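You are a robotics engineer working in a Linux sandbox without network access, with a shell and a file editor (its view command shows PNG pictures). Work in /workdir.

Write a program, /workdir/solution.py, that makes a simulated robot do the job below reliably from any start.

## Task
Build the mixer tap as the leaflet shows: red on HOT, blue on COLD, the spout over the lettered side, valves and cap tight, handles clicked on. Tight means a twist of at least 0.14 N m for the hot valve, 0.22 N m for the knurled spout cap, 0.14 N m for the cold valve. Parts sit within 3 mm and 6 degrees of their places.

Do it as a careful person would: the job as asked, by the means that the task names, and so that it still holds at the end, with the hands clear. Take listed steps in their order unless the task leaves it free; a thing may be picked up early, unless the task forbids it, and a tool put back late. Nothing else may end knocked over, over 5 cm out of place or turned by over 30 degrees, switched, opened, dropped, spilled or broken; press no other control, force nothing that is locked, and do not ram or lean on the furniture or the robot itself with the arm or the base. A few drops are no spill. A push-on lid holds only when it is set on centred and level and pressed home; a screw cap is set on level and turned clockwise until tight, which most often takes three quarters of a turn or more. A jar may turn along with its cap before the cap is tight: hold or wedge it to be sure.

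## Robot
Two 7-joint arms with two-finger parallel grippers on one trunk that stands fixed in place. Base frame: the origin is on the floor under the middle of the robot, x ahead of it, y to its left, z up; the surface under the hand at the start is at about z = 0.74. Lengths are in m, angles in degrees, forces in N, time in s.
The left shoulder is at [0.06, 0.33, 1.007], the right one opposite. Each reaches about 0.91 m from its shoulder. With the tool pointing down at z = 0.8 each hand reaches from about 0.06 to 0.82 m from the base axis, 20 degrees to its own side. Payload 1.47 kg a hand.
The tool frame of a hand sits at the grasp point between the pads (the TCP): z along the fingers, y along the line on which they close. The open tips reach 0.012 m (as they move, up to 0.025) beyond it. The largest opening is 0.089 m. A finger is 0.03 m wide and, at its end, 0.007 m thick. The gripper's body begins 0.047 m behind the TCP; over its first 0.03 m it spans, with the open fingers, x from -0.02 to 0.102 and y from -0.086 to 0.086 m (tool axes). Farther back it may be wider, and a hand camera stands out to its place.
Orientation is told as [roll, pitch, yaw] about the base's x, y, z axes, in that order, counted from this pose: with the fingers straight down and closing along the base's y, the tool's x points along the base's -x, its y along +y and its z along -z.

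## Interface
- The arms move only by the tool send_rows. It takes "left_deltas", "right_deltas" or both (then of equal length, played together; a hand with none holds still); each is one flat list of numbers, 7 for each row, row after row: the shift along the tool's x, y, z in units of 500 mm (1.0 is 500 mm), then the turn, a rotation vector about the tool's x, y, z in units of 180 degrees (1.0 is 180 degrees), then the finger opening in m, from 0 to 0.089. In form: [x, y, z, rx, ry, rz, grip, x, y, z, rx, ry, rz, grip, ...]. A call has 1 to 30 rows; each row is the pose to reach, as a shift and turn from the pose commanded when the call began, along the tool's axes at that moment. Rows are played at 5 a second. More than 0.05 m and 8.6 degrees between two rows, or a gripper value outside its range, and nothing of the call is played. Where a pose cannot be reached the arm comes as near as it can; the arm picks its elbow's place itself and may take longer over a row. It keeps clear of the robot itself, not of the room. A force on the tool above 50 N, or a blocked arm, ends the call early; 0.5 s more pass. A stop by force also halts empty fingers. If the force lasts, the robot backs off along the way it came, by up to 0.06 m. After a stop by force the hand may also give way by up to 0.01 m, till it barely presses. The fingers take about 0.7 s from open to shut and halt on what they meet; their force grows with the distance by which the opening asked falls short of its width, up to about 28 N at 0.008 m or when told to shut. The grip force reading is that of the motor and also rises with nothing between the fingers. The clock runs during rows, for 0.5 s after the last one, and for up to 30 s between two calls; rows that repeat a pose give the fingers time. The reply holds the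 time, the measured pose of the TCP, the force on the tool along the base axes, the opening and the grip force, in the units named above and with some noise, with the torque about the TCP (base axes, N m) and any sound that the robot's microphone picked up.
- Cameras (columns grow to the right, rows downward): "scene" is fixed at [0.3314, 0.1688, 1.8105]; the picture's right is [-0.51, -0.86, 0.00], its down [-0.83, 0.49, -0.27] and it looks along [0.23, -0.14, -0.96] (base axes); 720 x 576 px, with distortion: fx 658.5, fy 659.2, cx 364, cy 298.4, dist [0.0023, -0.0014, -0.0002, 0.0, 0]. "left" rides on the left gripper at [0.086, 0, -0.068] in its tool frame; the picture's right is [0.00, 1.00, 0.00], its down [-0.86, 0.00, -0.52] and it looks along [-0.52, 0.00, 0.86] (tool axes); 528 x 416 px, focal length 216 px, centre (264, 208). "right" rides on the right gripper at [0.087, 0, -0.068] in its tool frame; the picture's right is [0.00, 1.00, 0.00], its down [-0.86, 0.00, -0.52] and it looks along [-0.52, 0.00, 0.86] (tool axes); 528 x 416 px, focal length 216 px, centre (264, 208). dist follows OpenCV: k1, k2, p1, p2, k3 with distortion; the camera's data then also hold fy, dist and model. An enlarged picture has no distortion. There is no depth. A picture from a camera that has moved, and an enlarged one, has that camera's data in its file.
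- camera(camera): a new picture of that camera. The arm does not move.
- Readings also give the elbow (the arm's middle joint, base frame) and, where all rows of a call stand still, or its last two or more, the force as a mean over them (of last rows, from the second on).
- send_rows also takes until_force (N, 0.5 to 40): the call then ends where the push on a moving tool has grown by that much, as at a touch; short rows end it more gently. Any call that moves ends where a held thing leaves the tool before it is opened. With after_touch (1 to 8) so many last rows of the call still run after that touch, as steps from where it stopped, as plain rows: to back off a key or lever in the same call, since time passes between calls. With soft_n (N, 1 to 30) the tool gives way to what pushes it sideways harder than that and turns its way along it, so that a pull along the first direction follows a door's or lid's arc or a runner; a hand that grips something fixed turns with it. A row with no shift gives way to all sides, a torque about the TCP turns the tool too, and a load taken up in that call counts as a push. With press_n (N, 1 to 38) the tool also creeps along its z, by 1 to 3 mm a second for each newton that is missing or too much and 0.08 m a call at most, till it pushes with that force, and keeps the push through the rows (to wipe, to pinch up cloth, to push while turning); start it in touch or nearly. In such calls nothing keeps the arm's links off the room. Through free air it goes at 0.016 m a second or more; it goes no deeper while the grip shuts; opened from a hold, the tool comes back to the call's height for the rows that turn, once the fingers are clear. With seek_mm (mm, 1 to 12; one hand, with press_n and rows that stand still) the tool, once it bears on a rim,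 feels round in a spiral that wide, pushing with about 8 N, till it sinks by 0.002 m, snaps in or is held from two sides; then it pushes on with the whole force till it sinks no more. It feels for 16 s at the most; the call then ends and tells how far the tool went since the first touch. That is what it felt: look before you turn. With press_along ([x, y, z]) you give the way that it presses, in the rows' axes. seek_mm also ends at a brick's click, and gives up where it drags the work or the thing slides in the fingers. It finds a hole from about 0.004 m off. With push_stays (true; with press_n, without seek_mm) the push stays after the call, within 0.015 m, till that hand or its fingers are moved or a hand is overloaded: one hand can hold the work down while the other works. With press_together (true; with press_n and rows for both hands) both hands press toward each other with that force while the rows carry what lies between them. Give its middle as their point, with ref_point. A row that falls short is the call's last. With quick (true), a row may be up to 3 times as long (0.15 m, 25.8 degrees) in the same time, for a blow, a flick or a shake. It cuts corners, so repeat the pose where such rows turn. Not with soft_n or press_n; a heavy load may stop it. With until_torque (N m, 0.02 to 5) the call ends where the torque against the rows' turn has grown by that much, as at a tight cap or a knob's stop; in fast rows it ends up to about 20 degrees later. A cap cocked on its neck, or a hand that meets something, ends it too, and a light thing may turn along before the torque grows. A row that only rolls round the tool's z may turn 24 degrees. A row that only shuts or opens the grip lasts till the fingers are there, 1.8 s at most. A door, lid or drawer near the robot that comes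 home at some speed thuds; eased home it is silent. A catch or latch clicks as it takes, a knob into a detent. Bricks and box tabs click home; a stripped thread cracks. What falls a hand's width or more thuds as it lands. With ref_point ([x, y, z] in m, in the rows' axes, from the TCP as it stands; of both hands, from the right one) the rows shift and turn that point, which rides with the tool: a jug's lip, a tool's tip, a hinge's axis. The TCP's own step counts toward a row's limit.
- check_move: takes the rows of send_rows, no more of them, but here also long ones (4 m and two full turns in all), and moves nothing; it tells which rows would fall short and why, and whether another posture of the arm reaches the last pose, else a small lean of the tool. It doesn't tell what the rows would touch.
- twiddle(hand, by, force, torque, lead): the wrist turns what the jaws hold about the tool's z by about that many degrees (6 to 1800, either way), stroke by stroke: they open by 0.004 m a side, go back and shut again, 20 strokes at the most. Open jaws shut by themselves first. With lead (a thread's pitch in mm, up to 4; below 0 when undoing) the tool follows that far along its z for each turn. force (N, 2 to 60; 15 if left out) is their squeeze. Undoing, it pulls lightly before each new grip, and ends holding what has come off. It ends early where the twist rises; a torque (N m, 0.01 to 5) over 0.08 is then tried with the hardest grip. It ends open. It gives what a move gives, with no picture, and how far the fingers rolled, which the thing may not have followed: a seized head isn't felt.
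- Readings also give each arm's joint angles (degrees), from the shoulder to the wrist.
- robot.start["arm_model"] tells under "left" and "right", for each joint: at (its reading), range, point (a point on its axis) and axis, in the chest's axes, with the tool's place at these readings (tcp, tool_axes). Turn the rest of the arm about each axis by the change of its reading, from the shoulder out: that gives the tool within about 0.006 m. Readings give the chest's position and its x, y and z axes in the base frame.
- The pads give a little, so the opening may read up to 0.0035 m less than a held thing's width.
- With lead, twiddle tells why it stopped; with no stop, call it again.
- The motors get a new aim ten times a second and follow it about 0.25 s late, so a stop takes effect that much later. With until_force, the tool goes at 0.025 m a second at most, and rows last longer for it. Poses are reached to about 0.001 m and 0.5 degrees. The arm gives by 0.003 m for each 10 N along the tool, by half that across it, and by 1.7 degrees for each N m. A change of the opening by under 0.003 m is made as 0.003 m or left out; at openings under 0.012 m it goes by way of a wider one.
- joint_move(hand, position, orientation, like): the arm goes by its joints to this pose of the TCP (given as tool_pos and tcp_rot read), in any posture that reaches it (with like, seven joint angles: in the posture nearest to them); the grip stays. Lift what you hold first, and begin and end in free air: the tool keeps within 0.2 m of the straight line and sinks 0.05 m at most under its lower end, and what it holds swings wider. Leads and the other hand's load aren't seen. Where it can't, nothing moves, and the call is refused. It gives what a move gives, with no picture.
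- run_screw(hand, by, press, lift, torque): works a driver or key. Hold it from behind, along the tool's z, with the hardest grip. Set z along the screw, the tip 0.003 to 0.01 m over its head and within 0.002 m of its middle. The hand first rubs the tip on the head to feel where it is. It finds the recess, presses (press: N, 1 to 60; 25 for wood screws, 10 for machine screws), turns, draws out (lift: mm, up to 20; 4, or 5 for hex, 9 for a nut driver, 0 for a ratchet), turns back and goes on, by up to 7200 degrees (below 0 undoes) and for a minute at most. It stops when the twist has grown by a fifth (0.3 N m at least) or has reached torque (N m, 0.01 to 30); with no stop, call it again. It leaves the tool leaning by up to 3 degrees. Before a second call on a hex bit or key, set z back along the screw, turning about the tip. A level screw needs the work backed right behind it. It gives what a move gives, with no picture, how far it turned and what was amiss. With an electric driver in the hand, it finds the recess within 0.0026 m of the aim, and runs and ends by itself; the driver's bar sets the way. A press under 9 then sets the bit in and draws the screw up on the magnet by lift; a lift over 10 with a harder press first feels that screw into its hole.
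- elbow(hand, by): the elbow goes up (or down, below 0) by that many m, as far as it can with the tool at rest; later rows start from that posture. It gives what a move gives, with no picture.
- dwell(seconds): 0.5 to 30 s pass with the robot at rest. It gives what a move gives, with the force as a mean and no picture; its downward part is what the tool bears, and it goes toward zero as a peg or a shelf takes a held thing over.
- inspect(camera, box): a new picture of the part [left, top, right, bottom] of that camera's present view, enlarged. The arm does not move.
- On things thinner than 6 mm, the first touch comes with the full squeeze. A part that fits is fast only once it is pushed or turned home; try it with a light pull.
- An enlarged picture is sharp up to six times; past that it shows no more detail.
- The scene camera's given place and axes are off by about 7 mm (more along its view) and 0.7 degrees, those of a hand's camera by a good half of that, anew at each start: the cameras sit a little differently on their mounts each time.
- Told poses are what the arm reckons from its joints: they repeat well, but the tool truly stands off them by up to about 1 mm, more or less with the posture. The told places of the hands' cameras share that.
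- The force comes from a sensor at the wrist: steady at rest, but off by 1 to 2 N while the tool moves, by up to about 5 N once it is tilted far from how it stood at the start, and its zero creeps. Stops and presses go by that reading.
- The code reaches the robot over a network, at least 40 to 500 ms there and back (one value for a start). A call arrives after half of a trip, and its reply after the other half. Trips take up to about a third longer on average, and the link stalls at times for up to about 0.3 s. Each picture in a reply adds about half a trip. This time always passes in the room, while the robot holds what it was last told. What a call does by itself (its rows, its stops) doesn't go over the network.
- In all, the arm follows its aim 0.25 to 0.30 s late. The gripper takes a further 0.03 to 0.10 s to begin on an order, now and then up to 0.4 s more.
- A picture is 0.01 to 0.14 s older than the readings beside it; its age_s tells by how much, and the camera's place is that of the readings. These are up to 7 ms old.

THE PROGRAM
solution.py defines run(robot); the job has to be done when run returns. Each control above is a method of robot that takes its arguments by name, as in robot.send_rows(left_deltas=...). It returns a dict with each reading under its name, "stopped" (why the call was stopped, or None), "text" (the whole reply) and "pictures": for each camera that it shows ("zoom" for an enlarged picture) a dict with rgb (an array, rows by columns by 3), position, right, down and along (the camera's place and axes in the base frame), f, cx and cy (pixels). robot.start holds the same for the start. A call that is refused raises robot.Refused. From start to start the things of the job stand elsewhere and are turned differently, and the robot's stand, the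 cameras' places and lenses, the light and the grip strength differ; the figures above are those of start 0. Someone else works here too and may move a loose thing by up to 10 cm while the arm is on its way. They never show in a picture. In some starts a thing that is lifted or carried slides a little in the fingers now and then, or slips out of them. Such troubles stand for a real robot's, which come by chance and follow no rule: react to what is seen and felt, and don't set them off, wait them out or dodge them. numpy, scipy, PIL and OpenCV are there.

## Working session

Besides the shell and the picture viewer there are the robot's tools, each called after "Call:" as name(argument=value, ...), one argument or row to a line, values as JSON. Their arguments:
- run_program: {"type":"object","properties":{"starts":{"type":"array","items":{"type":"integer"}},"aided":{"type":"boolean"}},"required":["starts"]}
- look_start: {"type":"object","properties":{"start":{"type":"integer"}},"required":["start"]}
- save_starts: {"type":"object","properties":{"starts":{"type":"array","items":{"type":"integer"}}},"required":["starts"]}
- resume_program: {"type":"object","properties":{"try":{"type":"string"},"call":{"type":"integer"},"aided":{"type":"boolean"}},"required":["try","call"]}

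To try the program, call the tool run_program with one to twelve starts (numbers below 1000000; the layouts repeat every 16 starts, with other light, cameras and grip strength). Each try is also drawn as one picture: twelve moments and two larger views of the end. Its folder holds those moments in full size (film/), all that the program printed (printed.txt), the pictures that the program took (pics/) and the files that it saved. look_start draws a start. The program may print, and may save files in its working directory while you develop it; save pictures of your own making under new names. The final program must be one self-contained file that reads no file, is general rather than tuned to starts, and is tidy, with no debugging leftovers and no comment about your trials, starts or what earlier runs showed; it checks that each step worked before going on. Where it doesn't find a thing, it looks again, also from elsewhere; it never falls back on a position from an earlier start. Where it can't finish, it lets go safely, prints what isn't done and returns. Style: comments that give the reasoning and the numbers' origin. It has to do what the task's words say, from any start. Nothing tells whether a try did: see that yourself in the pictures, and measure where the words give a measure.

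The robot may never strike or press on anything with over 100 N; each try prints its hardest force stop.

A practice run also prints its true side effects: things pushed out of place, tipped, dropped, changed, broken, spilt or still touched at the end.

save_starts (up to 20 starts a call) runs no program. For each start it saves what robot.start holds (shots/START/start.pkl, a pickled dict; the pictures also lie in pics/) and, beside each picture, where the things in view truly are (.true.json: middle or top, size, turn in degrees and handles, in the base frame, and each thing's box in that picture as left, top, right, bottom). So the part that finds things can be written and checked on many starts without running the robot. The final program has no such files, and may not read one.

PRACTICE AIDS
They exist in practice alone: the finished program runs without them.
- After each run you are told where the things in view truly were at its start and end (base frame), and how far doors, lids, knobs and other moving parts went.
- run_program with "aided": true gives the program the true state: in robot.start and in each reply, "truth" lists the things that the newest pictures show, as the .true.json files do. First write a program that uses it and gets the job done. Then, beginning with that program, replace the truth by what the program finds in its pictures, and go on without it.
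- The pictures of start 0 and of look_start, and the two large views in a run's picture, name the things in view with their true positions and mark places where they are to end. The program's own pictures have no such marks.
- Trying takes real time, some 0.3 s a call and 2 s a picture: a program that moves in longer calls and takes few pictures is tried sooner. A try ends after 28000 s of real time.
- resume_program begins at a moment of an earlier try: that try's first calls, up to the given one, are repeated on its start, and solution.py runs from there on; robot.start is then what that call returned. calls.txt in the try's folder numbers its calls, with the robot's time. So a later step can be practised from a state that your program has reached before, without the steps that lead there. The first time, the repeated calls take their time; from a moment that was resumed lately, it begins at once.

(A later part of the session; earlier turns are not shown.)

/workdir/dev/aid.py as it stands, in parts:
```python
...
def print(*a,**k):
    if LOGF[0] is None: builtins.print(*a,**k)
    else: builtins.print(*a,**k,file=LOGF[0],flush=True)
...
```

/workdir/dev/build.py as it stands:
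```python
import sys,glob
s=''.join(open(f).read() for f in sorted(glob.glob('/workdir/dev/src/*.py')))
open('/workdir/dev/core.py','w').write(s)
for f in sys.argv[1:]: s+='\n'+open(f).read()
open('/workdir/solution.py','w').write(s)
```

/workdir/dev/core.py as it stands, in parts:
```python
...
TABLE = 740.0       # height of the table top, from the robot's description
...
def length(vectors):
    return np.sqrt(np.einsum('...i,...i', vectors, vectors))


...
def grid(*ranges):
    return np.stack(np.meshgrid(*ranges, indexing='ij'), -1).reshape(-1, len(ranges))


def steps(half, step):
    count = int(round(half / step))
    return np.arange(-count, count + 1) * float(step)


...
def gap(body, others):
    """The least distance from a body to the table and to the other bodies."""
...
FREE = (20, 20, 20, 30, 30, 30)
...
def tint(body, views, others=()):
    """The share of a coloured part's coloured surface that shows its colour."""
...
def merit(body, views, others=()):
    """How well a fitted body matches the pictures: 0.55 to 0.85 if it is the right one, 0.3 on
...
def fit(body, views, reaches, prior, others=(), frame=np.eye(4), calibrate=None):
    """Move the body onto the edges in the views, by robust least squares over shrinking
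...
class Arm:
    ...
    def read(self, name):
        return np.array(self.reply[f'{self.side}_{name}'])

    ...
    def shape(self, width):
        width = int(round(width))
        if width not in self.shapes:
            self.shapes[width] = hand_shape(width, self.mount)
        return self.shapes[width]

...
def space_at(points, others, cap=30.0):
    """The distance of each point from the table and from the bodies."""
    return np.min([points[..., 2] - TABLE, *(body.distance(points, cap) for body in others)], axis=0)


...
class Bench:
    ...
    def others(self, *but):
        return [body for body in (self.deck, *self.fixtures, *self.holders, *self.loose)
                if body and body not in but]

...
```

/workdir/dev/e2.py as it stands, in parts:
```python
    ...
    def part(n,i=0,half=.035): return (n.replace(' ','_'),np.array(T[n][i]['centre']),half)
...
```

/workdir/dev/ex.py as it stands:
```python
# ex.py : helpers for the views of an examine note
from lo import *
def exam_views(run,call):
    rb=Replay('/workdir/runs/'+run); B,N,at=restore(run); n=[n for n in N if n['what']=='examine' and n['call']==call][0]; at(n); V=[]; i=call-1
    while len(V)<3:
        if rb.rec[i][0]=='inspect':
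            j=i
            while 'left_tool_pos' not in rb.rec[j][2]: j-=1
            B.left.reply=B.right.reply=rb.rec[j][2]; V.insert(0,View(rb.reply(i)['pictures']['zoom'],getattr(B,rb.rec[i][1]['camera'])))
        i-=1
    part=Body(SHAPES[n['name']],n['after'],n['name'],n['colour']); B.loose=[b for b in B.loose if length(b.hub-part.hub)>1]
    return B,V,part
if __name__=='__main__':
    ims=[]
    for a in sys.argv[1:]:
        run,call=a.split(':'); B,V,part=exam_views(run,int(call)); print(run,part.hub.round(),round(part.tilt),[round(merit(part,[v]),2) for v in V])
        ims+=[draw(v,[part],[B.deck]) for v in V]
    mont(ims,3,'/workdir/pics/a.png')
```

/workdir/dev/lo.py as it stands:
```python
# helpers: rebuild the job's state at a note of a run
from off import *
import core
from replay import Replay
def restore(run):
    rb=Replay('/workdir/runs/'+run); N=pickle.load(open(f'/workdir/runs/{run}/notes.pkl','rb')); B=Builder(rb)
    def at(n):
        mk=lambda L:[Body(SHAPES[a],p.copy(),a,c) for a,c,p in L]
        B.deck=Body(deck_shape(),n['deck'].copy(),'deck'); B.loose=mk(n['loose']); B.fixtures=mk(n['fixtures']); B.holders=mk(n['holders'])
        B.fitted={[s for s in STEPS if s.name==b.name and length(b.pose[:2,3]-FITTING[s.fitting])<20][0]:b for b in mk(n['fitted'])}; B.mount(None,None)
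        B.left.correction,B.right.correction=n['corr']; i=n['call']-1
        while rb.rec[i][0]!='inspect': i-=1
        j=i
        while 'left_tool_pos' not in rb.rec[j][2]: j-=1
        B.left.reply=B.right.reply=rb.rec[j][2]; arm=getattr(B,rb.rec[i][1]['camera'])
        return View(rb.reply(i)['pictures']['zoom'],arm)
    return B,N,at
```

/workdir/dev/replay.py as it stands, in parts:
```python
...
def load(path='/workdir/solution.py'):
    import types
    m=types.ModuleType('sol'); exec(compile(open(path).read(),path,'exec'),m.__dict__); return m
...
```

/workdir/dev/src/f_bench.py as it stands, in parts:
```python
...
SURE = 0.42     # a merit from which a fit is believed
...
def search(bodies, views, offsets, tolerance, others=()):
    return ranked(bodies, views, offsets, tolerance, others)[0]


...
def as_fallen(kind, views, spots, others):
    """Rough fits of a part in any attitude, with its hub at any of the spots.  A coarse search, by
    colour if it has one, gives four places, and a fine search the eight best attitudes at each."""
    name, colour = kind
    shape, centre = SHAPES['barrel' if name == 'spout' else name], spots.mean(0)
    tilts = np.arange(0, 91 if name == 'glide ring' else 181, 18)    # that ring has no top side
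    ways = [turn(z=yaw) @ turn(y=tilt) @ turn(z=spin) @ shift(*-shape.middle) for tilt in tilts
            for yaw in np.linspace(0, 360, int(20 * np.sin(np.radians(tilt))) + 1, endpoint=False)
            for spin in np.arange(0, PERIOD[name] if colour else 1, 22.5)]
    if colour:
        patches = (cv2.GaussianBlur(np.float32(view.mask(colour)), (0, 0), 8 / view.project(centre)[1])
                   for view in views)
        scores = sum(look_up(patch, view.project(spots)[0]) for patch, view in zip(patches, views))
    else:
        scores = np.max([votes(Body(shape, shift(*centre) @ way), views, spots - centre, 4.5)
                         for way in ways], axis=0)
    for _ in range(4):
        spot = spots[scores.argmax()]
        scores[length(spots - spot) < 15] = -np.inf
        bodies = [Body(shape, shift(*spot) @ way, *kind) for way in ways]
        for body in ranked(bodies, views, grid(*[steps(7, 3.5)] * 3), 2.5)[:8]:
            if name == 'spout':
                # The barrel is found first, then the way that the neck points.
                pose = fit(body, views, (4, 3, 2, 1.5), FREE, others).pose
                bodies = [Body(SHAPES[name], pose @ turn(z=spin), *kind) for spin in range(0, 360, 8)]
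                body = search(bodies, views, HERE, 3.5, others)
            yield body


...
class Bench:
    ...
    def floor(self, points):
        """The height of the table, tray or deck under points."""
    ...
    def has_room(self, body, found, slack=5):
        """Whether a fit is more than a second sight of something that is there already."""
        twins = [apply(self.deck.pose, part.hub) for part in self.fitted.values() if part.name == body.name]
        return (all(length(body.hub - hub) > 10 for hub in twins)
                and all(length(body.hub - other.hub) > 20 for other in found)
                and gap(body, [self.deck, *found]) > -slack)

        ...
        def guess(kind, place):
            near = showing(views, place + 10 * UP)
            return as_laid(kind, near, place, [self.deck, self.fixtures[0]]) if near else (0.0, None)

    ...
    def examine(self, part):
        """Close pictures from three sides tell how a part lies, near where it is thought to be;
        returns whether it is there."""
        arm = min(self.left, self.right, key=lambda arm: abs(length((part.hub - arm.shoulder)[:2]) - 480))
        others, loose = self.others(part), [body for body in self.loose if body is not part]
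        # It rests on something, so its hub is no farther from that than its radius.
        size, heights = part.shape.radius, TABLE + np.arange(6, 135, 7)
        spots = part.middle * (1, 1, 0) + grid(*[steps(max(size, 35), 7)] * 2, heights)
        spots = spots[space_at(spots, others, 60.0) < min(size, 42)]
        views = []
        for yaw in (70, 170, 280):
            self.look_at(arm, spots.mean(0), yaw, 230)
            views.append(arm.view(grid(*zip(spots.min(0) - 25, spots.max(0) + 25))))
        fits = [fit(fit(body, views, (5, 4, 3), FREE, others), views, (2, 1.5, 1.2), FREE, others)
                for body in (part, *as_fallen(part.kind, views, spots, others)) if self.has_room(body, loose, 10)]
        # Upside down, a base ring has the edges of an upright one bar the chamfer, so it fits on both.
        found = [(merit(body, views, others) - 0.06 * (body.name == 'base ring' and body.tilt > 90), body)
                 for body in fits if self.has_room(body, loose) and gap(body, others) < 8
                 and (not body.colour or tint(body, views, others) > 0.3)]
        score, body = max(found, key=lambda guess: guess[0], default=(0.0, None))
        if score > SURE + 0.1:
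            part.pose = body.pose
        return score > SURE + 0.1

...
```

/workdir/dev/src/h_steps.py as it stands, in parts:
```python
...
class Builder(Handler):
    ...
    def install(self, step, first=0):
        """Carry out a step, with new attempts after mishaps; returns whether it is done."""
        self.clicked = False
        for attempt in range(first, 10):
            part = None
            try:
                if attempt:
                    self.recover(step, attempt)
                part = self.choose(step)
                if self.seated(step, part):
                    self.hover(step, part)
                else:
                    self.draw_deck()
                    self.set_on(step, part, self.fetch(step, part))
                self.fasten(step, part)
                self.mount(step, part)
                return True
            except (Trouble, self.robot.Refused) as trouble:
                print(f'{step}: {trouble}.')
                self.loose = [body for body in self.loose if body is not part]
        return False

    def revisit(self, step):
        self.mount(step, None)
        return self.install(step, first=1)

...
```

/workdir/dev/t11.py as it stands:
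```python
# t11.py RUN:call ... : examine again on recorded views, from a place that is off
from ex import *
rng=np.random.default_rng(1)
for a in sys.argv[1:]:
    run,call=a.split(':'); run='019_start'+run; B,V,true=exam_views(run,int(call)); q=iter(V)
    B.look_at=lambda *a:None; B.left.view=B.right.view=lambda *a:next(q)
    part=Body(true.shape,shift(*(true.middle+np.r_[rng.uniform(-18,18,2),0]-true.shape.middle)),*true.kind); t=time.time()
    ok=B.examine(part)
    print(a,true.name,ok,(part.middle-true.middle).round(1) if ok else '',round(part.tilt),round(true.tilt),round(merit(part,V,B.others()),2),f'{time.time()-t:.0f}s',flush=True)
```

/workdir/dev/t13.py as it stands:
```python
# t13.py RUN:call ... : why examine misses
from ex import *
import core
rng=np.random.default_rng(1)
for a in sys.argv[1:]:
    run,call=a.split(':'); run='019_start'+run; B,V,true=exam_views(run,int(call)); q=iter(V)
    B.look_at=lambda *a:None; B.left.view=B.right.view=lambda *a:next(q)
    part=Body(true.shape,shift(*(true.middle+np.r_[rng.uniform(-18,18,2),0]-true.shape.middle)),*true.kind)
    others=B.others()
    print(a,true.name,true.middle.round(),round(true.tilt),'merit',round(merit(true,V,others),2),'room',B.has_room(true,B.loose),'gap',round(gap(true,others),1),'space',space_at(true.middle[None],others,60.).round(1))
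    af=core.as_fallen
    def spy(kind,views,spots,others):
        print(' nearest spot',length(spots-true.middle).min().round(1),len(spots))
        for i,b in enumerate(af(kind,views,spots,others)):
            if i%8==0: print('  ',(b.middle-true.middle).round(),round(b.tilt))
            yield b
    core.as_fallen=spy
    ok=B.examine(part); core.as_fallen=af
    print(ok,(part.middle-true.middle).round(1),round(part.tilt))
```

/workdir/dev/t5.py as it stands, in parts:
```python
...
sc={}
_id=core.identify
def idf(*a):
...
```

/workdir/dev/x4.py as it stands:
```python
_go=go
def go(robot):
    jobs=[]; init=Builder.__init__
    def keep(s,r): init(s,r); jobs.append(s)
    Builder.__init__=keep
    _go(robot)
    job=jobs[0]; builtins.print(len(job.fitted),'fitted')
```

```bash
cd /workdir/dev; cat > t15.py <<'EOF'
# list examine cases of 019 whose recorded result is good
from ex import *
out=[]
for s in range(64,71):
    N=pickle.load(open(f'/workdir/runs/019_start{s}/notes.pkl','rb')); seen=[]
    for n in N:
        if n['what']!='examine': continue
        if any(length(n['after'][:3,3]-p)<8 for p in seen): continue
        B,V,true=exam_views(f'019_start{s}',n['call']); m=merit(true,V,B.others())
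        if m>.55: seen.append(n['after'][:3,3]); out.append(f'{s}:{n["call"]}'); print(out[-1],true.name,round(true.tilt),round(m,2),end='; ')
open('cases.txt','w').write(' '.join(out))
EOF
time python3 t15.py
```

```text
64:147 base ring 17 0.77; 64:243 valve 90 0.8; 64:371 valve 90 0.78; 64:604 shroud 89 0.62; 64:688 handle 16 0.69; 64:802 handle 54 0.61; 65:166 valve 90 0.77; 65:224 valve 90 0.73; 65:349 valve 90 0.78; 65:496 shroud 180 0.75; 66:127 base ring 0 0.76; 66:135 base ring 0 0.72; 66:205 base ring 23 0.73; 66:279 base ring 0 0.76; 66:465 valve 90 0.81; 66:612 shroud 0 0.64; 66:685 handle 54 0.68; 66:857 cap 0 0.75; 67:150 valve 89 0.73; 67:208 valve 90 0.76; 67:343 valve 90 0.8; 67:401 valve 90 0.76; 67:525 shroud 0 0.72; 67:539 shroud 26 0.65; 68:356 valve 19 0.63; 68:559 shroud 0 0.72; 68:574 shroud 90 0.62; 68:1107 shroud 169 0.63; 69:135 base ring 0 0.75; 69:143 base ring 17 0.72; 69:237 valve 90 0.8; 69:437 shroud 0 0.77; 69:508 handle 15 0.65; 69:696 glide ring 0 0.96; 70:146 base ring 46 0.7; 70:241 valve 90 0.77; 70:380 valve 90 0.77; 70:804 shroud 89 0.61; 70:934 handle 171 0.7; 
real	2m18.393s
user	2m15.220s
sys	0m1.691s
```

```bash
cd /workdir/dev; python3 - <<'EOF'
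p='src/f_bench.py'; s=open(p).read()
old=s[s.index("        fits = [fit(fit(body, views, (5, 4, 3), FREE"):s.index("        score, body = max(found, key=lambda guess: guess[0], default=(0.0, None))\n        if score > SURE + 0.1:")]
new='''        rough = [fit(body, views, (5, 4, 3), FREE, others)
                 for body in (part, *as_fallen(part.kind, views, spots, others)) if self.has_room(body, loose, 10)]
        # A part's edges lie a few mm apart, so a fit may be one edge out: the best are searched round finely.
        rough += [search([body], views, grid(*[steps(7.5, 1.5)] * 3), 1.2, others)
                  for body in sorted(rough, key=lambda body: -merit(body, views, others))[:4]]
        fits = [fit(body, views, (2, 1.5, 1.2), FREE, others) for body in rough]
        # Upside down, a base ring has the edges of an upright one bar the chamfer, so it fits on both.
        found = [(merit(body, views, others) - 0.06 * (body.name == 'base ring' and body.tilt > 90), body)
                 for body in fits if self.has_room(body, loose) and gap(body, others) < 8
                 and (not body.colour or tint(body, views, others) > 0.3)]
'''
s=s.replace(old,new)
s=s.replace("colour if it has one, gives four places,","colour if it has one, gives six places,").replace("    for _ in range(4):\n        spot = spots","    for _ in range(6):\n        spot = spots")
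open(p,'w').write(s)
EOF
cd ..; python3 dev/build.py; cd dev; sed -i 's/rng=np.random.default_rng(1)/rng=np.random.default_rng(int(os.environ.get("SEED",1)))/; s/^from ex import \*/from ex import *\nimport os/' t11.py
C=($(cat cases.txt)); (SEED=3 python3 t11.py ${C[@]:0:20} > /tmp/a.txt &  SEED=3 python3 t11.py ${C[@]:20} > /tmp/b.txt; wait); cat /tmp/a.txt /tmp/b.txt | tr '\n' ';'
```

```text
64:147 base ring True [-0.  0.  0.] 17 17 0.77 17s;64:243 valve True [ 0.  0. -0.] 90 90 0.79 30s;64:371 valve True [-0. -0. -0.] 90 90 0.78 31s;64:604 shroud True [ 0.1 -0.1 -0.1] 89 89 0.63 12s;64:688 handle True [ 0.  0. -0.] 16 16 0.69 37s;64:802 handle True [-0.  0. -0.] 54 54 0.61 42s;65:166 valve True [ 0.  0. -0.] 90 90 0.77 31s;65:224 valve True [-0. -0. -0.] 90 90 0.73 31s;65:349 valve True [-0.  0. -0.] 90 90 0.78 31s;65:496 shroud True [0.  0.  0.1] 180 180 0.75 16s;66:127 base ring True [-0. -0. -0.] 0 0 0.76 21s;66:135 base ring True [-0. -0.  0.] 0 0 0.72 20s;66:205 base ring True [0. 0. 0.] 23 23 0.73 20s;66:279 base ring True [-0. -0.  0.] 0 0 0.76 17s;66:465 valve True [-0.  0.  0.] 90 90 0.8 30s;66:612 shroud True [ 0.  0. -0.] 0 0 0.64 13s;66:685 handle True [ 0. -0.  0.] 54 54 0.68 44s;66:857 cap True [-0.   0.  -6.2] 180 0 0.75 11s;67:150 valve True [-0.  0.  0.] 89 89 0.73 36s;67:208 valve True [ 0. -0. -0.] 90 90 0.76 36s;67:343 valve True [-0. -0.  0.] 90 90 0.81 30s;67:401 valve True [-0. -0. -0.] 90 90 0.76 29s;67:525 shroud True [ 0. -0. -0.] 0 0 0.72 12s;67:539 shroud False  0 26 0.11 18s;68:356 valve True [-0. -0.  0.] 19 19 0.63 32s;68:559 shroud True [-0.  0. -0.] 0 0 0.72 12s;68:574 shroud True [ 0.   0.  -0.1] 90 90 0.62 18s;68:1107 shroud False  0 169 0.18 16s;69:135 base ring True [ 0. -0. -0.] 0 0 0.75 19s;69:143 base ring True [0. 0. 0.] 17 17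 0.73 20s;69:237 valve True [-0. -0.  0.] 90 90 0.8 29s;69:437 shroud True [-0. -0.  0.] 0 0 0.77 11s;69:508 handle True [ 0. -0.  0.] 15 15 0.66 42s;69:696 glide ring True [0. 0. 0.] 0 0 0.96 9s;70:146 base ring True [0. 0. 0.] 46 46 0.7 21s;70:241 valve True [0. 0. 0.] 90 90 0.77 31s;70:380 valve True [-0.  0.  0.] 90 90 0.77 28s;70:804 shroud True [ 0.   0.1 -0.1] 89 89 0.62 12s;70:934 handle True [-0.  0. -0.] 171 171 0.71 45s;
```

```bash
cd /workdir/dev; python3 - <<'EOF'
p='src/f_bench.py'; s=open(p).read()
s=s.replace('''        spots = spots[space_at(spots, others, 60.0) < min(size, 42)]
''','''        space = space_at(spots, others, 60.0)
        spots = spots[(space > -2) & (space < min(size, 42))]
''')
old=s[s.index("        # Upside down, a base ring has the edges"):s.index("        score, body = max(found, key=lambda guess: guess[0], default=(0.0, None))\n        if score > SURE + 0.1:")]
new='''        # It neither floats nor sinks in.  An upright base ring has the edges of one upside down, and a chamfer.
        found = [(merit(body, views, others) - 0.015 * max(abs(gap(body, others)) - 2, 0)
                  - 0.06 * (body.name == 'base ring' and body.tilt > 90), body)
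                 for body in fits if self.has_room(body, loose) and (not body.colour or tint(body, views, others) > 0.3)]
'''
s=s.replace(old,new)
open(p,'w').write(s)
EOF
cd ..; python3 dev/build.py; cd dev; (for s in 3 4 5; do SEED=$s python3 t11.py 67:539 68:1107 66:857; done > /tmp/a.txt & python3 t13.py 68:1107 67:539 68:1107 67:539 > /tmp/b.txt; wait); cat /tmp/a.txt /tmp/b.txt
```

```text
67:539 shroud True [0. 0. 0.] 26 26 0.66 18s
68:1107 shroud False  0 169 0.2 17s
66:857 cap True [-0.   0.  -0.1] 1 0 0.75 9s
67:539 shroud False  0 26 0.06 16s
68:1107 shroud False  0 169 0.07 18s
66:857 cap True [ 0.  0. -0.] 0 0 0.75 9s
67:539 shroud True [-0.  0. -0.] 26 26 0.66 16s
68:1107 shroud False  0 169 0.32 19s
66:857 cap True [ 0.  0. -0.] 0 0 0.75 9s
68:1107 shroud [718. 117. 784.] 169 merit 0.63 room False gap -8.4 space [-1.5]
 nearest spot 3.8 1104
   [ 21. -22.  77.] 162
   [-28. -15.  67.] 126
   [ 25.  41. -17.] 144
   [ 4. -5. 25.] 162
   [ 0. -5. 11.] 180
   [ 0. -5. 25.] 162
False [ 0.4 16.2  0. ] 0
67:539 shroud [722. 188. 823.] 26 merit 0.65 room True gap 3.4 space [3.8]
 nearest spot 2.5 1098
   [-27.  55. -32.] 54
   [-51. -12. -46.] 126
   [-41.  51. -53.] 108
   [-41.  58. -39.] 126
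   [ 1.  2. -0.] 36
   [  8.  51. -42.] 126
True [0. 0. 0.] 26
68:1107 shroud [718. 117. 784.] 169 merit 0.63 room False gap -8.4 space [-1.5]
 nearest spot 4.1 1253
   [-49.  36.  74.] 126
   [-49.  18.  49.] 54
   [ 21. -24.  77.] 162
   [ 0. -3. 11.] 180
   [ 4. -3. 25.] 162
   [ 0. -3. 32.] 108
False [-6.8 -2.8  0. ] 0
67:539 shroud [722. 188. 823.] 26 merit 0.65 room True gap 3.4 space [3.8]
 nearest spot 4.0 1198
   [ 40. -17. -70.] 108
   [ -6.   7. -49.] 162
   [ 43. -10. -84.] 108
   [ 43. -45. -84.] 108
   [ 50.  25. -77.] 108
   [-2. -3. -0.] 18
True [0. 0. 0.] 26
```

```bash
cd /workdir/dev; python3 - <<'EOF'
p='src/f_bench.py'; s=open(p).read()
old=s[s.index("        # It rests on something, so its hub"):s.index("        views = []\n        for yaw in (70, 170, 280):")]
new='''        # It rests on something, so its hub is no farther from that than its radius, and is at
        # least half its thickness above the floor.
        size, thick = part.shape.radius, np.ptp(part.shape.skin, axis=0).min()
        spots = part.middle * (1, 1, 0) + grid(*[steps(max(size, 35), 7)] * 2, TABLE + np.arange(6, 135, 7))
        space = space_at(spots, others, 60.0)
        spots = spots[(space > -2) & (space < min(size, 42)) & (spots[:, 2] > self.floor(spots) + thick / 2 - 5)]
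'''
s=s.replace(old,new)
open(p,'w').write(s)
EOF
cd ..; python3 dev/build.py; cd dev; (for s in 3 4 5 6; do SEED=$s python3 t11.py 67:539 64:604 68:574; done > /tmp/a.txt & for s in 1 2; do SEED=$s python3 t11.py 66:205 69:143 64:147 70:804 69:696 65:496; done > /tmp/b.txt; wait); cat /tmp/a.txt /tmp/b.txt | tr '\n' ';'; cat dryall.sh; cat dry.py | head -70
```

```text
67:539 shroud True [0. 0. 0.] 26 26 0.66 16s;64:604 shroud True [ 0.1 -0.1 -0.1] 89 89 0.63 11s;68:574 shroud True [ 0.   0.  -0.1] 90 90 0.62 17s;67:539 shroud True [ 0.  0. -0.] 26 26 0.66 17s;64:604 shroud True [ 0.1 -0.1 -0.1] 89 89 0.63 11s;68:574 shroud True [ 0.1  0.  -0.1] 90 90 0.62 15s;67:539 shroud True [-0.  0. -0.] 26 26 0.66 16s;64:604 shroud True [ 0.1 -0.1 -0.1] 89 89 0.63 11s;68:574 shroud True [ 0.   0.  -0.1] 90 90 0.62 16s;67:539 shroud True [0. 0. 0.] 26 26 0.65 15s;64:604 shroud True [ 0.1 -0.1 -0.1] 89 89 0.63 11s;68:574 shroud True [ 0.   0.  -0.1] 90 90 0.62 14s;66:205 base ring True [-0.  0.  0.] 23 23 0.73 17s;69:143 base ring True [0. 0. 0.] 17 17 0.72 19s;64:147 base ring True [-0.  0.  0.] 17 17 0.77 18s;70:804 shroud True [ 0.   0.1 -0.1] 89 89 0.62 13s;69:696 glide ring True [ 0.  0. -0.] 0 0 0.96 8s;65:496 shroud True [0.  0.  0.1] 180 180 0.75 14s;66:205 base ring True [-0. -0. -0.] 23 23 0.73 20s;69:143 base ring False  0 17 0.1 20s;64:147 base ring True [-0.  0.  0.] 17 17 0.77 18s;70:804 shroud True [ 0.   0.1 -0.1] 89 89 0.62 11s;69:696 glide ring True [-0. -0. -0.] 0 0 0.96 8s;65:496 shroud True [0.  0.  0.1] 180 180 0.75 14s;cd /workdir/dev; (python3 dry.py 0 1 2 3 4 5 6 7 > /tmp/a.txt 2>&1 &  python3 dry.py 8 9 10 11 12 13 14 15 > /tmp/b.txt 2>&1; wait); cat /tmp/a.txt /tmp/b.txt | cut -c1-300
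# dry.py n n n : kinematic dry run of the whole job from the true layout (no physics, no vision)
from off import *
import core
from tr import truth
exec(open('/workdir/dev/aid.py').read().split('def truth_bodies')[1].join(['def truth_bodies','']).split('def run')[0])
V=len(sys.argv)>1 and sys.argv[1]=='-v'
def setpose(arm,pose):
    arm.reply=dict(arm.reply); arm.reply[arm.side+'_tool_pos']=pose[:3,3]/1000
    arm.reply[arm.side+'_tcp_rot']=Rotation.from_matrix((pose@DOWN)[:3,:3]).as_euler('xyz',degrees=True)
    arm.reply[arm.side+'_joint angles']=[0]*7
SH=[]; W=[0]; OUT=[]; ROWS=[0]
def send(arm,poses,grips=None,**o):
    e=min(arm.ease(p) for p in poses); ROWS[0]+=len(poses)+3
    if e<-0.06: OUT.append(f'!ease{e:.2f}')
    setpose(arm,poses[-1]); arm.reply[arm.side+'_gripper_width']=max(arm.grip,W[0] if arm.grip==0 else 0)/1000
    if 'until_torque' in o: arm.reply[arm.side+'_torque']=[0,0,0]; return 'stop'
    arm.reply[arm.side+'_torque']=[0,0,1. if arm.grip==0 else 0]; arm.heard='snap'
Arm.send=send; Arm.untwist=setpose; Arm.view=lambda *a:None; Arm.push=lambda s,*a:None
core.LOG=lambda *a:None
_co=Handler.close_on
def co(s,arm,tool,width,*a,**k): W[0]=width; return _co(s,arm,tool,width,*a,**k)
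Handler.close_on=co
for k in ('calibrate','sight','in_hand','see_deck'): setattr(Builder,k,lambda *a,**k:None)
def exam(s,part):
    OUT.append('x')
    if not (SH and SH.pop()) and part.tilt>100: return True
    if (part.name.endswith('ring') and part.tilt<78) or part.name=='handle':
        h=part.hub; part.pose=resting(part.kind,np.r_[h[:2],TABLE+.1],bearing(part.pose[:3,2]),56*(part.name=='handle'),45).pose
    return True
Builder.examine=exam
def look_on(s,step,part):
    place=s.site(step.fitting,step.home); part.pose=place@turn(z=bearing((inverse(place)@part.pose)[:3,0])); return inverse(place)@part.pose
Builder.look_on=look_on
_plan=Handler.plan; LAST={}
def plan(s,arm,part,goals,leans,*a,**k):
    r=_plan(s,arm,part,goals,leans,*a,**k)
    if r.arm: LAST[id(r.hold)]=r
    if V: print('  plan',arm.side,part.name,leans[0],a,round(r.score,2))
    return r
Handler.plan=plan
_pick=Handler.pick
def pick(s,arm,part,hold):
    OUT.append(f"{arm.side[0].upper()}{LAST[id(hold)].score*10:.0f}"+(f"/{length(yaw_and_lean(part.pose@hold.pose)[1]):.0f}" if length(yaw_and_lean(part.pose@hold.pose)[1])>3 else '')+('e' if hold.width>54 and part.name=='valve' else '')+('n' if hold.spare<5 else ''))
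    return _pick(s,arm,part,hold)
Handler.pick=pick
def world(n):
    B=Builder(FakeRobot(load_start(n))); TB=[]
    for b in truth_bodies(truth(n)):
        if all(b.name!=o.name or length(b.middle-o.middle)>15 for o in TB): TB.append(b)
    B.deck=[b for b in TB if b.name=='deck'][0]
    B.loose=[b for b in TB if b.name in WAIST]
    g=lambda k,c=None:[b for b in B.loose if b.name==k and b.colour==c][0]
    T=[shift(*g('glide ring').pose[:2,3],TABLE)@turn(z=bearing(g('cap').hub-g('handle','red').hub)-90)@shift(-21),
       shift(*g('spout').pose[:2,3],TABLE)@turn(z=bearing(g('spout').pose[:3,0])+90)@shift(-46,-2)]
    B.fixtures=[Body(SHAPES['leaflet'],shift(max(T[0][0,3],T[1][0,3])+160,(T[0][1,3]+T[1][1,3])/2+30,TABLE),'leaflet')]+[Body(SHAPES['tray'],P@turn(z=90),'tray') for P in T]
    for P in T: B.holders.append(Body(SHAPES['collar'],P@shift(-74,-4 if P[1,3]>0 else 6,4),'collar'))
    B.holders+=[Body(SHAPES['peg'],b.pose@shift(x=116),'peg') for b in B.loose if b.name=='spout']
    return B
if __name__=='__main__':
  for n in [int(a) for a in sys.argv[1:] if a.isdigit()]:
    B=world(n); t=time.time(); OUT.clear(); ROWS[0]=0
    try: B.park(B.right); B.park(B.left); B.look_at(B.left,B.deck.middle,270,270); B.draw_deck(); OUT.append(f'drawn{B.drawn:.0f}')
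    except Trouble as e: OUT.append(f'<{e}>')
    for step in STEPS:
        OUT.append('|'+step.name[:2])
        try: B.clicked=False; p=B.choose(step); B.set_on(step,p,B.fetch(step,p)); B.fasten(step,p); B.mount(step,p)
        except Trouble as e:
            OUT.append(f'<{e}>'); B.held=None
            parts=[p for p in B.loose if (p.name,p.colour)==(step.name,step.colour)]
            if parts: p=max(parts,key=lambda p:p.middle[1]); p.pose=B.site(step.fitting,step.home)@turn(z=-90); B.mount(step,p)
```

```bash
cd /workdir/dev; python3 - <<'EOF'
p='src/h_steps.py'; s=open(p).read()
s=s.replace('''        self.clicked = False
        for attempt in range(first, 10):
            part = None
''','''        self.clicked, unseen = False, 0
        for attempt in range(first, 10):
            part = None
''')
s=s.replace('''                self.loose = [body for body in self.loose if body is not part]
        return False
''','''                self.loose = [body for body in self.loose if body is not part]
                unseen += part is None
                if unseen > 3:      # it has been sought from all sides
                    break
        return False
''')
open(p,'w').write(s)
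p='t5.py'; s=open(p).read()
s=s.replace('core.identify','core.as_laid')
open(p,'w').write(s)
EOF
cd ..; python3 dev/build.py; time sh dev/dryall.sh
```

```text
0 10s 412s !ease-0.07 drawn0 |ba L8 |ba L10 |va L3/35 L10 |va R3/15e L4/33 L10 |sh L10 |sh R9 L6 |ha L10 |ha R9 L6 |gl L10 |sp R3 L5/11 |ca L10
1 9s 394s drawn0 |ba L10 |ba L10 |va L10/15 R9/35 L8 |va L4/35 L10 |sh L10 |sh R10 L7 |ha L10 |ha L3 |gl L10 |sp R10 L6/11 |ca L10
2 11s 394s drawn0 |ba L10 |ba L10 |va L5/15n L4/35 L10 |va R10 L4/35 L10 |sh L10 |sh L3 |ha L10 |ha L6 |gl L10 |sp R5 L6/11 |ca L10
3 9s 395s drawn0 |ba L8 |ba L10 |va L10/15 L3/35 L10 |va R2/31n L10 |sh L10 |sh R8 L6 |ha L9 |ha L10 |gl L10 |sp R7 L6/11 |ca L10
4 13s 454s drawn42 |ba L8 |ba L10 |va L5/35 L7 |va R3/15e L7/47 L10 |sh L9 |sh R10 L10 |ha L5 |ha R9/12 L9 |gl L8 |sp R2 L6/11 |ca L10/24 L10
5 8s 391s drawn0 |ba L10 |ba L10 |va L4/35 L10 |va L8/45 L10 |sh L8 |sh R9 L10 |ha L8 |ha R10 L10 |gl L10 |sp R6 L4/11 |ca L10
6 9s 398s !ease-0.09 drawn0 |ba L10 |ba L10 |va L3n L3/35 L10 |va R8/35 L8 |sh L10 |sh R10 L7 |ha L9 |ha L3 |gl L10 |sp R10 L6/11 |ca L10
7 7s 422s drawn0 |ba L10 |ba L10 |va L9/15 R5/24 L7 |va L4/35 L10 |sh L4 |sh R10 L7 |ha L10 |ha L3 |gl L10 |sp R5 L6/11 |ca L10
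8 7s 397s !ease-0.21 drawn0 |ba L8 |ba L10 |va L3/45 L10 |va L3/35 L10 |sh L10 |sh R8 L8 |ha L10 |ha R8 L8 |gl L10 |sp R3 L5/11 |ca L10
9 9s 386s drawn0 |ba L10 |ba L10 |va L2e L4/45 L10 |va R2/24n L9 |sh L10 |sh R10 L7 |ha L10 |ha L5 |gl L10 |sp R7 L6/11 |ca L10
10 9s 410s !ease-0.49 drawn0 |ba L8 |ba L8 |va L3/15e L6/56 L10 |va L4/24 L6 |sh L10 |sh R10 L7 |ha L10 |ha R10 L5 |gl L10 |sp R5 L6/11 |ca L10
11 8s 377s !ease-0.16 drawn0 |ba L8 |ba L10 |va L5/60 L7 |va R5/35 L9 |sh L4 |sh R10 L8 |ha L6 |ha L3 |gl L10 |sp R7 L6/11 |ca L10
12 7s 374s !ease-0.19 drawn0 |ba L8 |ba L10 |va L3/45 L10 |va R4/30 L7 |sh L8 |sh R9 L6 |ha L10 |ha L7 |gl L10 |sp R5 L6/11 |ca L10
13 10s 391s !ease-0.39 !ease-0.07 drawn0 |ba L8 |ba L10 |va L3/15e R7/38 L8 |va R3/31n L8 |sh L4 |sh R9 L8 |ha L10 |ha L7 |gl L10 |sp R9 L6/11 |ca L10
14 9s 419s !ease-0.52 drawn42 |ba L7 |ba R10 L7 |va L5/24 L6 |va L5/24 L10 |sh L7 |sh R10 L8 |ha L5 |ha R9 L7 |gl L10 |sp R7 L5/11 |ca L10
15 10s 432s !ease-0.19 drawn0 |ba L8 |ba L9 |va L3/35 L10 |va R3/15e L4/33 L10 |sh L9/24 L8 |sh R9 L6 |ha L10 |ha R9 L6 |gl L10 |sp R3 L5/11 |ca L10
real	1m15.628s
user	2m21.123s
sys	0m2.260s
```

```bash
cd /workdir; cp -r dev/src dev/src_old5; python3 dev/build.py dev/aid.py dev/aid2.py dev/x4.py; df -h /workdir | tail -1
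```

```text
/dev/vda        252G  5.1G   77G   7% /
```

Call:
run_program(
  starts=[80,81,82,83,84,85,86,87],
)

```text
start 80: the program ran to its end; ended at 1269 s after 584 calls; force stops 0; side effects: none; picture: runs/020_start80/film.png
truly, at the start (base frame, m): marble tap deck middle [0.596, 0.082, 0.794], turned -5.0 degrees; chrome base ring middle [0.534, 0.325, 0.75], turned -96.0 degrees; chrome shroud middle [0.551, 0.494, 0.762], turned -96.0 degrees; chrome base ring middle [0.534, -0.129, 0.75], turned -82.0 degrees; chrome shroud middle [0.557, -0.298, 0.762], turned -82.0 degrees; white glide ring middle [0.638, 0.405, 0.748], turned -96.0 degrees; swan neck spout middle [0.673, -0.257, 0.779], turned 8.0 degrees; hot valve middle [0.498, 0.479, 0.757], turned -96.0 degrees; hot cross handle middle [0.629, 0.316, 0.758], turned -96.0 degrees; cold valve middle [0.511, -0.2, 0.757], turned 156.0 degrees; cold cross handle middle [0.629, -0.117, 0.758], turned -82.0 degrees; knurled spout cap middle [0.646, 0.49, 0.755], turned -96.0 degrees; second tap tray middle [0.621, -0.209, 0.753], turned -82.0 degrees
truly, at the end (base frame, m): marble tap deck middle [0.595, 0.082, 0.794], turned -5.0 degrees; chrome base ring middle [0.508, 0.103, 0.779], turned -116.0 degrees; chrome shroud middle [0.509, 0.104, 0.803], turned -145.0 degrees; chrome base ring middle [0.685, 0.088, 0.779], turned -57.0 degrees; chrome shroud middle [0.685, 0.088, 0.803], turned -21.0 degrees; white glide ring middle [0.597, 0.095, 0.785], turned -132.0 degrees; swan neck spout middle [0.591, 0.042, 0.825], turned -7.0 degrees; hot valve middle [0.509, 0.103, 0.81], turned 147.0 degrees; hot cross handle middle [0.509, 0.103, 0.838], turned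 -95.0 degrees; cold valve middle [0.684, 0.088, 0.81], turned -178.0 degrees; cold cross handle middle [0.684, 0.088, 0.838], turned -5.0 degrees; knurled spout cap middle [0.597, 0.096, 0.846], turned -141.0 degrees; first tap tray middle [0.618, 0.407, 0.747], turned -96.0 degrees; second tap tray middle [0.62, -0.209, 0.753], turned -82.0 degrees
11 fitted

start 81: the program ran to its end; ended at 957 s after 444 calls; force stops 0; side effects: none; picture: runs/020_start81/film.png
truly, at the start (base frame, m): marble tap deck middle [0.634, 0.201, 0.794], turned -83.0 degrees; chrome base ring middle [0.58, 0.422, 0.75], turned -90.0 degrees; chrome shroud middle [0.488, 0.598, 0.758], turned 157.0 degrees; chrome base ring middle [0.58, -0.022, 0.75], turned -90.0 degrees; chrome shroud middle [0.58, -0.192, 0.762], turned -90.0 degrees; white glide ring middle [0.675, 0.512, 0.748], turned -90.0 degrees; swan neck spout middle [0.7, -0.167, 0.779], turned 0.0 degrees; hot valve middle [0.581, 0.556, 0.757], turned 124.0 degrees; hot cross handle middle [0.675, 0.422, 0.758], turned -90.0 degrees; cold valve middle [0.384, -0.054, 0.753], turned -31.0 degrees; cold cross handle middle [0.675, -0.022, 0.758], turned -90.0 degrees; knurled spout cap middle [0.675, 0.597, 0.755], turned -90.0 degrees; second tap tray middle [0.655, -0.112, 0.753], turned -90.0 degrees
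truly, at the end (base frame, m): marble tap deck middle [0.634, 0.201, 0.794], turned -83.0 degrees; chrome base ring middle [0.637, 0.29, 0.779], turned -98.0 degrees; chrome shroud middle [0.637, 0.29, 0.803], turned 119.0 degrees; chrome base ring middle [0.659, 0.114, 0.779], turned -82.0 degrees; chrome shroud middle [0.658, 0.115, 0.803], turned -53.0 degrees; white glide ring middle [0.648, 0.202, 0.785], turned -100.0 degrees; swan neck spout middle [0.594, 0.197, 0.825], turned -84.0 degrees; hot valve middle [0.637, 0.29, 0.81], turned -138.0 degrees; hot cross handle middle [0.637, 0.29, 0.838], turned -83.0 degrees; cold valve middle [0.659, 0.115, 0.81], turned -33.0 degrees; cold cross handle middle [0.659, 0.115, 0.838], turned -83.0 degrees; knurled spout cap middle [0.648, 0.202, 0.846], turned -137.0 degrees; first tap tray middle [0.655, 0.512, 0.747], turned -90.0 degrees
11 fitted

start 82: the program ran to its end; ended at 909 s after 436 calls; force stops 0; side effects: none; picture: runs/020_start82/film.png
truly, at the start (base frame, m): marble tap deck middle [0.615, 0.229, 0.794], turned -15.0 degrees; chrome base ring middle [0.577, 0.415, 0.75], turned -85.0 degrees; chrome shroud middle [0.544, 0.573, 0.762], turned -95.0 degrees; chrome base ring middle [0.568, -0.014, 0.75], turned -96.0 degrees; chrome shroud middle [0.551, -0.184, 0.762], turned -96.0 degrees; white glide ring middle [0.664, 0.513, 0.748], turned -85.0 degrees; swan neck spout middle [0.673, -0.17, 0.779], turned -6.0 degrees; hot valve middle [0.542, 0.497, 0.757], turned 22.0 degrees; hot cross handle middle [0.672, 0.423, 0.758], turned -85.0 degrees; cold valve middle [0.539, -0.079, 0.758], turned -62.0 degrees; cold cross handle middle [0.662, -0.024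, 0.758], turned -96.0 degrees; knurled spout cap middle [0.657, 0.598, 0.755], turned -85.0 degrees; second tap tray middle [0.634, -0.111, 0.753], turned -96.0 degrees
truly, at the end (base frame, m): marble tap deck middle [0.615, 0.229, 0.794], turned -15.0 degrees; chrome base ring middle [0.533, 0.266, 0.779], turned -101.0 degrees; chrome shroud middle [0.533, 0.265, 0.803], turned -140.0 degrees; chrome base ring middle [0.704, 0.219, 0.779], turned -66.0 degrees; chrome shroud middle [0.704, 0.219, 0.803], turned -66.0 degrees; white glide ring middle [0.619, 0.243, 0.785], turned -132.0 degrees; swan neck spout middle [0.603, 0.19, 0.825], turned -17.0 degrees; hot valve middle [0.533, 0.265, 0.81], turned -26.0 degrees; hot cross handle middle [0.533, 0.265, 0.838], turned -105.0 degrees; cold valve middle [0.703, 0.22, 0.81], turned -23.0 degrees; cold cross handle middle [0.703, 0.22, 0.838], turned -105.0 degrees; knurled spout cap middle [0.618, 0.242, 0.846], turned -126.0 degrees; first tap tray middle [0.645, 0.511, 0.747], turned -85.0 degrees
11 fitted

start 83: the program ran to its end; ended at 1338 s after 621 calls; force stops 0; side effects: none; picture: runs/020_start83/film.png
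truly, at the start (base frame, m): marble tap deck middle [0.633, 0.215, 0.794], turned 177.0 degrees; chrome base ring middle [0.53, 0.372, 0.75], turned -90.0 degrees; chrome shroud middle [0.507, 0.575, 0.762], turned -72.0 degrees; chrome base ring middle [0.511, -0.071, 0.75], turned -92.0 degrees; chrome shroud middle [0.506, -0.241, 0.762], turned -92.0 degrees; white glide ring middle [0.625, 0.462, 0.748], turned -90.0 degrees; swan neck spout middle [0.627, -0.22, 0.779], turned -2.0 degrees; hot valve middle [0.411, 0.419, 0.753], turned -33.0 degrees; hot cross handle middle [0.625, 0.372, 0.758], turned -90.0 degrees; cold valve middle [0.434, -0.12, 0.756], turned 74.0 degrees; cold cross handle middle [0.606, -0.074, 0.758], turned -92.0 degrees; knurled spout cap middle [0.625, 0.547, 0.755], turned -90.0 degrees; second tap tray middle [0.583, -0.164, 0.753], turned -92.0 degrees; first tap tray middle [0.605, 0.462, 0.747], turned -90.0 degrees; mixer tap leaflet middle [0.878, 0.179, 0.873], turned -89.0 degrees
truly, at the end (base frame, m): marble tap deck middle [0.633, 0.215, 0.794], turned 177.0 degrees; chrome base ring middle [0.72, 0.197, 0.779], turned -109.0 degrees; chrome shroud middle [0.72, 0.197, 0.803], turned -113.0 degrees; chrome base ring middle [0.545, 0.205, 0.779], turned -65.0 degrees; chrome shroud middle [0.545, 0.205, 0.803], turned -50.0 degrees; white glide ring middle [0.632, 0.201, 0.785], turned -125.0 degrees; swan neck spout middle [0.636, 0.255, 0.825], turned 175.0 degrees; hot valve middle [0.72, 0.197, 0.81], turned -29.0 degrees; hot cross handle middle [0.72, 0.197, 0.838], turned -93.0 degrees; cold cross handle middle [0.544, 0.205, 0.838], turned -93.0 degrees; knurled spout cap middle [0.632, 0.201, 0.846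], turned -135.0 degrees; first tap tray middle [0.605, 0.462, 0.747], turned -90.0 degrees; second tap tray middle [0.583, -0.164, 0.753], turned -92.0 degrees
11 fitted

start 84: the program ran to its end; ended at 1336 s after 615 calls; force stops 0; side effects: none; picture: runs/020_start84/film.png
truly, at the start (base frame, m): marble tap deck middle [0.688, 0.168, 0.794], turned 151.0 degrees; chrome base ring middle [0.63, 0.422, 0.75], turned -90.0 degrees; chrome shroud middle [0.601, 0.579, 0.762], turned -102.0 degrees; chrome base ring middle [0.63, -0.022, 0.75], turned -90.0 degrees; chrome shroud middle [0.63, -0.192, 0.762], turned -90.0 degrees; white glide ring middle [0.725, 0.512, 0.748], turned -90.0 degrees; swan neck spout middle [0.75, -0.167, 0.779], turned 0.0 degrees; hot valve middle [0.443, 0.436, 0.753], turned 84.0 degrees; hot cross handle middle [0.725, 0.422, 0.758], turned -90.0 degrees; cold valve middle [0.628, -0.137, 0.757], turned 97.0 degrees; cold cross handle middle [0.725, -0.022, 0.758], turned -90.0 degrees; knurled spout cap middle [0.725, 0.597, 0.755], turned -90.0 degrees
truly, at the end (base frame, m): marble tap deck middle [0.651, 0.176, 0.794], turned 149.0 degrees; chrome base ring middle [0.719, 0.118, 0.779], turned -127.0 degrees; chrome shroud middle [0.718, 0.118, 0.803], turned 108.0 degrees; chrome base ring middle [0.569, 0.21, 0.779], turned -77.0 degrees; chrome shroud middle [0.569, 0.209, 0.803], turned -50.0 degrees; white glide ring middle [0.644, 0.164, 0.785], turned -138.0 degrees; swan neck spout middle [0.672, 0.21, 0.825], turned 148.0 degrees; hot valve middle [0.719, 0.119, 0.81], turned -26.0 degrees; hot cross handle middle [0.719, 0.119, 0.838], turned -121.0 degrees; cold valve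 middle [0.568, 0.21, 0.81], turned -100.0 degrees; cold cross handle middle [0.568, 0.21, 0.838], turned -31.0 degrees; knurled spout cap middle [0.644, 0.164, 0.846], turned 164.0 degrees; first tap tray middle [0.705, 0.512, 0.747], turned -90.0 degrees
11 fitted

start 85: the program ran to its end; ended at 991 s after 453 calls; force stops 0; side effects: none; picture: runs/020_start85/film.png
truly, at the start (base frame, m): marble tap deck middle [0.624, 0.162, 0.794], turned -178.0 degrees; chrome base ring middle [0.58, 0.322, 0.75], turned -90.0 degrees; chrome shroud middle [0.485, 0.367, 0.758], turned -160.0 degrees; chrome base ring middle [0.565, -0.118, 0.75], turned -98.0 degrees; chrome shroud middle [0.54, -0.287, 0.762], turned -98.0 degrees; white glide ring middle [0.675, 0.412, 0.748], turned -90.0 degrees; swan neck spout middle [0.663, -0.279, 0.779], turned -8.0 degrees; hot valve middle [0.475, 0.45, 0.753], turned -31.0 degrees; hot cross handle middle [0.675, 0.322, 0.758], turned -90.0 degrees; cold valve middle [0.521, -0.186, 0.757], turned -68.0 degrees; cold cross handle middle [0.659, -0.132, 0.758], turned -98.0 degrees; knurled spout cap middle [0.675, 0.497, 0.755], turned -90.0 degrees; second tap tray middle [0.626, -0.219, 0.753], turned -98.0 degrees
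truly, at the end (base frame, m): marble tap deck middle [0.624, 0.161, 0.794], turned -178.0 degrees; chrome base ring middle [0.713, 0.151, 0.779], turned -103.0 degrees; chrome shroud middle [0.713, 0.151, 0.803], turned -173.0 degrees; chrome base ring middle [0.537, 0.143, 0.779], turned -81.0 degrees; chrome shroud middle [0.537, 0.143, 0.803], turned -36.0 degrees; white glide ring middle [0.624, 0.148, 0.785], turned -106.0 degrees; swan neck spout middle [0.623, 0.202, 0.825], turned -179.0 degrees; hot valve middle [0.712, 0.151, 0.81], turned -23.0 degrees; hot cross handle middle [0.712, 0.151, 0.838], turned -88.0 degrees; cold valve middle [0.537, 0.144, 0.81], turned 7.0 degrees; cold cross handle middle [0.537, 0.144, 0.838], turned -88.0 degrees; knurled spout cap middle [0.625, 0.147, 0.846], turned -132.0 degrees; first tap tray middle [0.655, 0.412, 0.747], turned -90.0 degrees; second tap tray middle [0.626, -0.219, 0.753], turned -98.0 degrees
11 fitted

start 86: the program ran to its end; ended at 844 s after 432 calls; force stops 0; side effects: none; picture: runs/020_start86/film.png
truly, at the start (base frame, m): marble tap deck middle [0.692, 0.201, 0.794], turned -107.0 degrees; chrome base ring middle [0.557, 0.433, 0.75], turned -95.0 degrees; chrome shroud middle [0.572, 0.603, 0.762], turned -95.0 degrees; chrome base ring middle [0.58, -0.022, 0.75], turned -90.0 degrees; chrome shroud middle [0.58, -0.192, 0.762], turned -90.0 degrees; white glide ring middle [0.66, 0.515, 0.748], turned -95.0 degrees; swan neck spout middle [0.7, -0.167, 0.779], turned 0.0 degrees; hot valve middle [0.486, 0.478, 0.756], turned 70.0 degrees; hot cross handle middle [0.652, 0.425, 0.758], turned -95.0 degrees; cold valve middle [0.451, -0.034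, 0.753], turned 149.0 degrees; cold cross handle middle [0.675, -0.022, 0.758], turned -90.0 degrees; knurled spout cap middle [0.667, 0.599, 0.755], turned -95.0 degrees; second tap tray middle [0.655, -0.112, 0.753], turned -90.0 degrees
truly, at the end (base frame, m): marble tap deck middle [0.692, 0.2, 0.794], turned -107.0 degrees; chrome base ring middle [0.732, 0.281, 0.779], turned -112.0 degrees; chrome shroud middle [0.732, 0.28, 0.803], turned -127.0 degrees; chrome base ring middle [0.68, 0.112, 0.779], turned -92.0 degrees; chrome shroud middle [0.68, 0.112, 0.803], turned -48.0 degrees; white glide ring middle [0.706, 0.196, 0.785], turned -130.0 degrees; swan neck spout middle [0.654, 0.213, 0.825], turned -108.0 degrees; hot valve middle [0.731, 0.28, 0.81], turned -10.0 degrees; hot cross handle middle [0.731, 0.28, 0.838], turned -107.0 degrees; cold valve middle [0.68, 0.112, 0.81], turned 63.0 degrees; cold cross handle middle [0.68, 0.112, 0.838], turned -107.0 degrees; knurled spout cap middle [0.706, 0.196, 0.846], turned -140.0 degrees; first tap tray middle [0.64, 0.516, 0.747], turned -95.0 degrees
11 fitted

start 87: the program ran to its end; ended at 1430 s after 656 calls; force stops 0; side effects: none; picture: runs/020_start87/film.png
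truly, at the start (base frame, m): marble tap deck middle [0.597, 0.205, 0.794], turned 53.0 degrees; chrome base ring middle [0.58, 0.422, 0.75], turned -90.0 degrees; chrome shroud middle [0.39, 0.437, 0.758], turned -34.0 degrees; chrome base ring middle [0.58, -0.022, 0.75], turned -90.0 degrees; chrome shroud middle [0.58, -0.192, 0.762], turned -90.0 degrees; white glide ring middle [0.675, 0.512, 0.748], turned -90.0 degrees; swan neck spout middle [0.7, -0.167, 0.779], turned 0.0 degrees; hot valve middle [0.38, 0.552, 0.753], turned -67.0 degrees; hot cross handle middle [0.675, 0.422, 0.758], turned -90.0 degrees; cold valve middle [0.452, -0.048, 0.753], turned -19.0 degrees; cold cross handle middle [0.675, -0.022, 0.758], turned -90.0 degrees; knurled spout cap middle [0.675, 0.597, 0.755], turned -90.0 degrees; second tap tray middle [0.655, -0.112, 0.753], turned -90.0 degrees
truly, at the end (base frame, m): marble tap deck middle [0.597, 0.205, 0.794], turned 53.0 degrees; chrome base ring middle [0.533, 0.144, 0.779], turned -93.0 degrees; chrome shroud middle [0.533, 0.144, 0.803], turned 25.0 degrees; chrome base ring middle [0.64, 0.284, 0.779], turned -59.0 degrees; chrome shroud middle [0.64, 0.283, 0.803], turned -24.0 degrees; white glide ring middle [0.586, 0.215, 0.785], turned -142.0 degrees; swan neck spout middle [0.629, 0.182, 0.825], turned 53.0 degrees; hot valve middle [0.532, 0.144, 0.81], turned 88.0 degrees; hot cross handle middle [0.532, 0.144, 0.838], turned -127.0 degrees; cold valve middle [0.639, 0.284, 0.81], turned -16.0 degrees; cold cross handle middle [0.639, 0.284, 0.838], turned -37.0 degrees; knurled spout cap middle [0.586, 0.214, 0.846], turned -141.0 degrees; first tap tray middle [0.655, 0.513, 0.747], turned -90.0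 degrees
11 fitted
```

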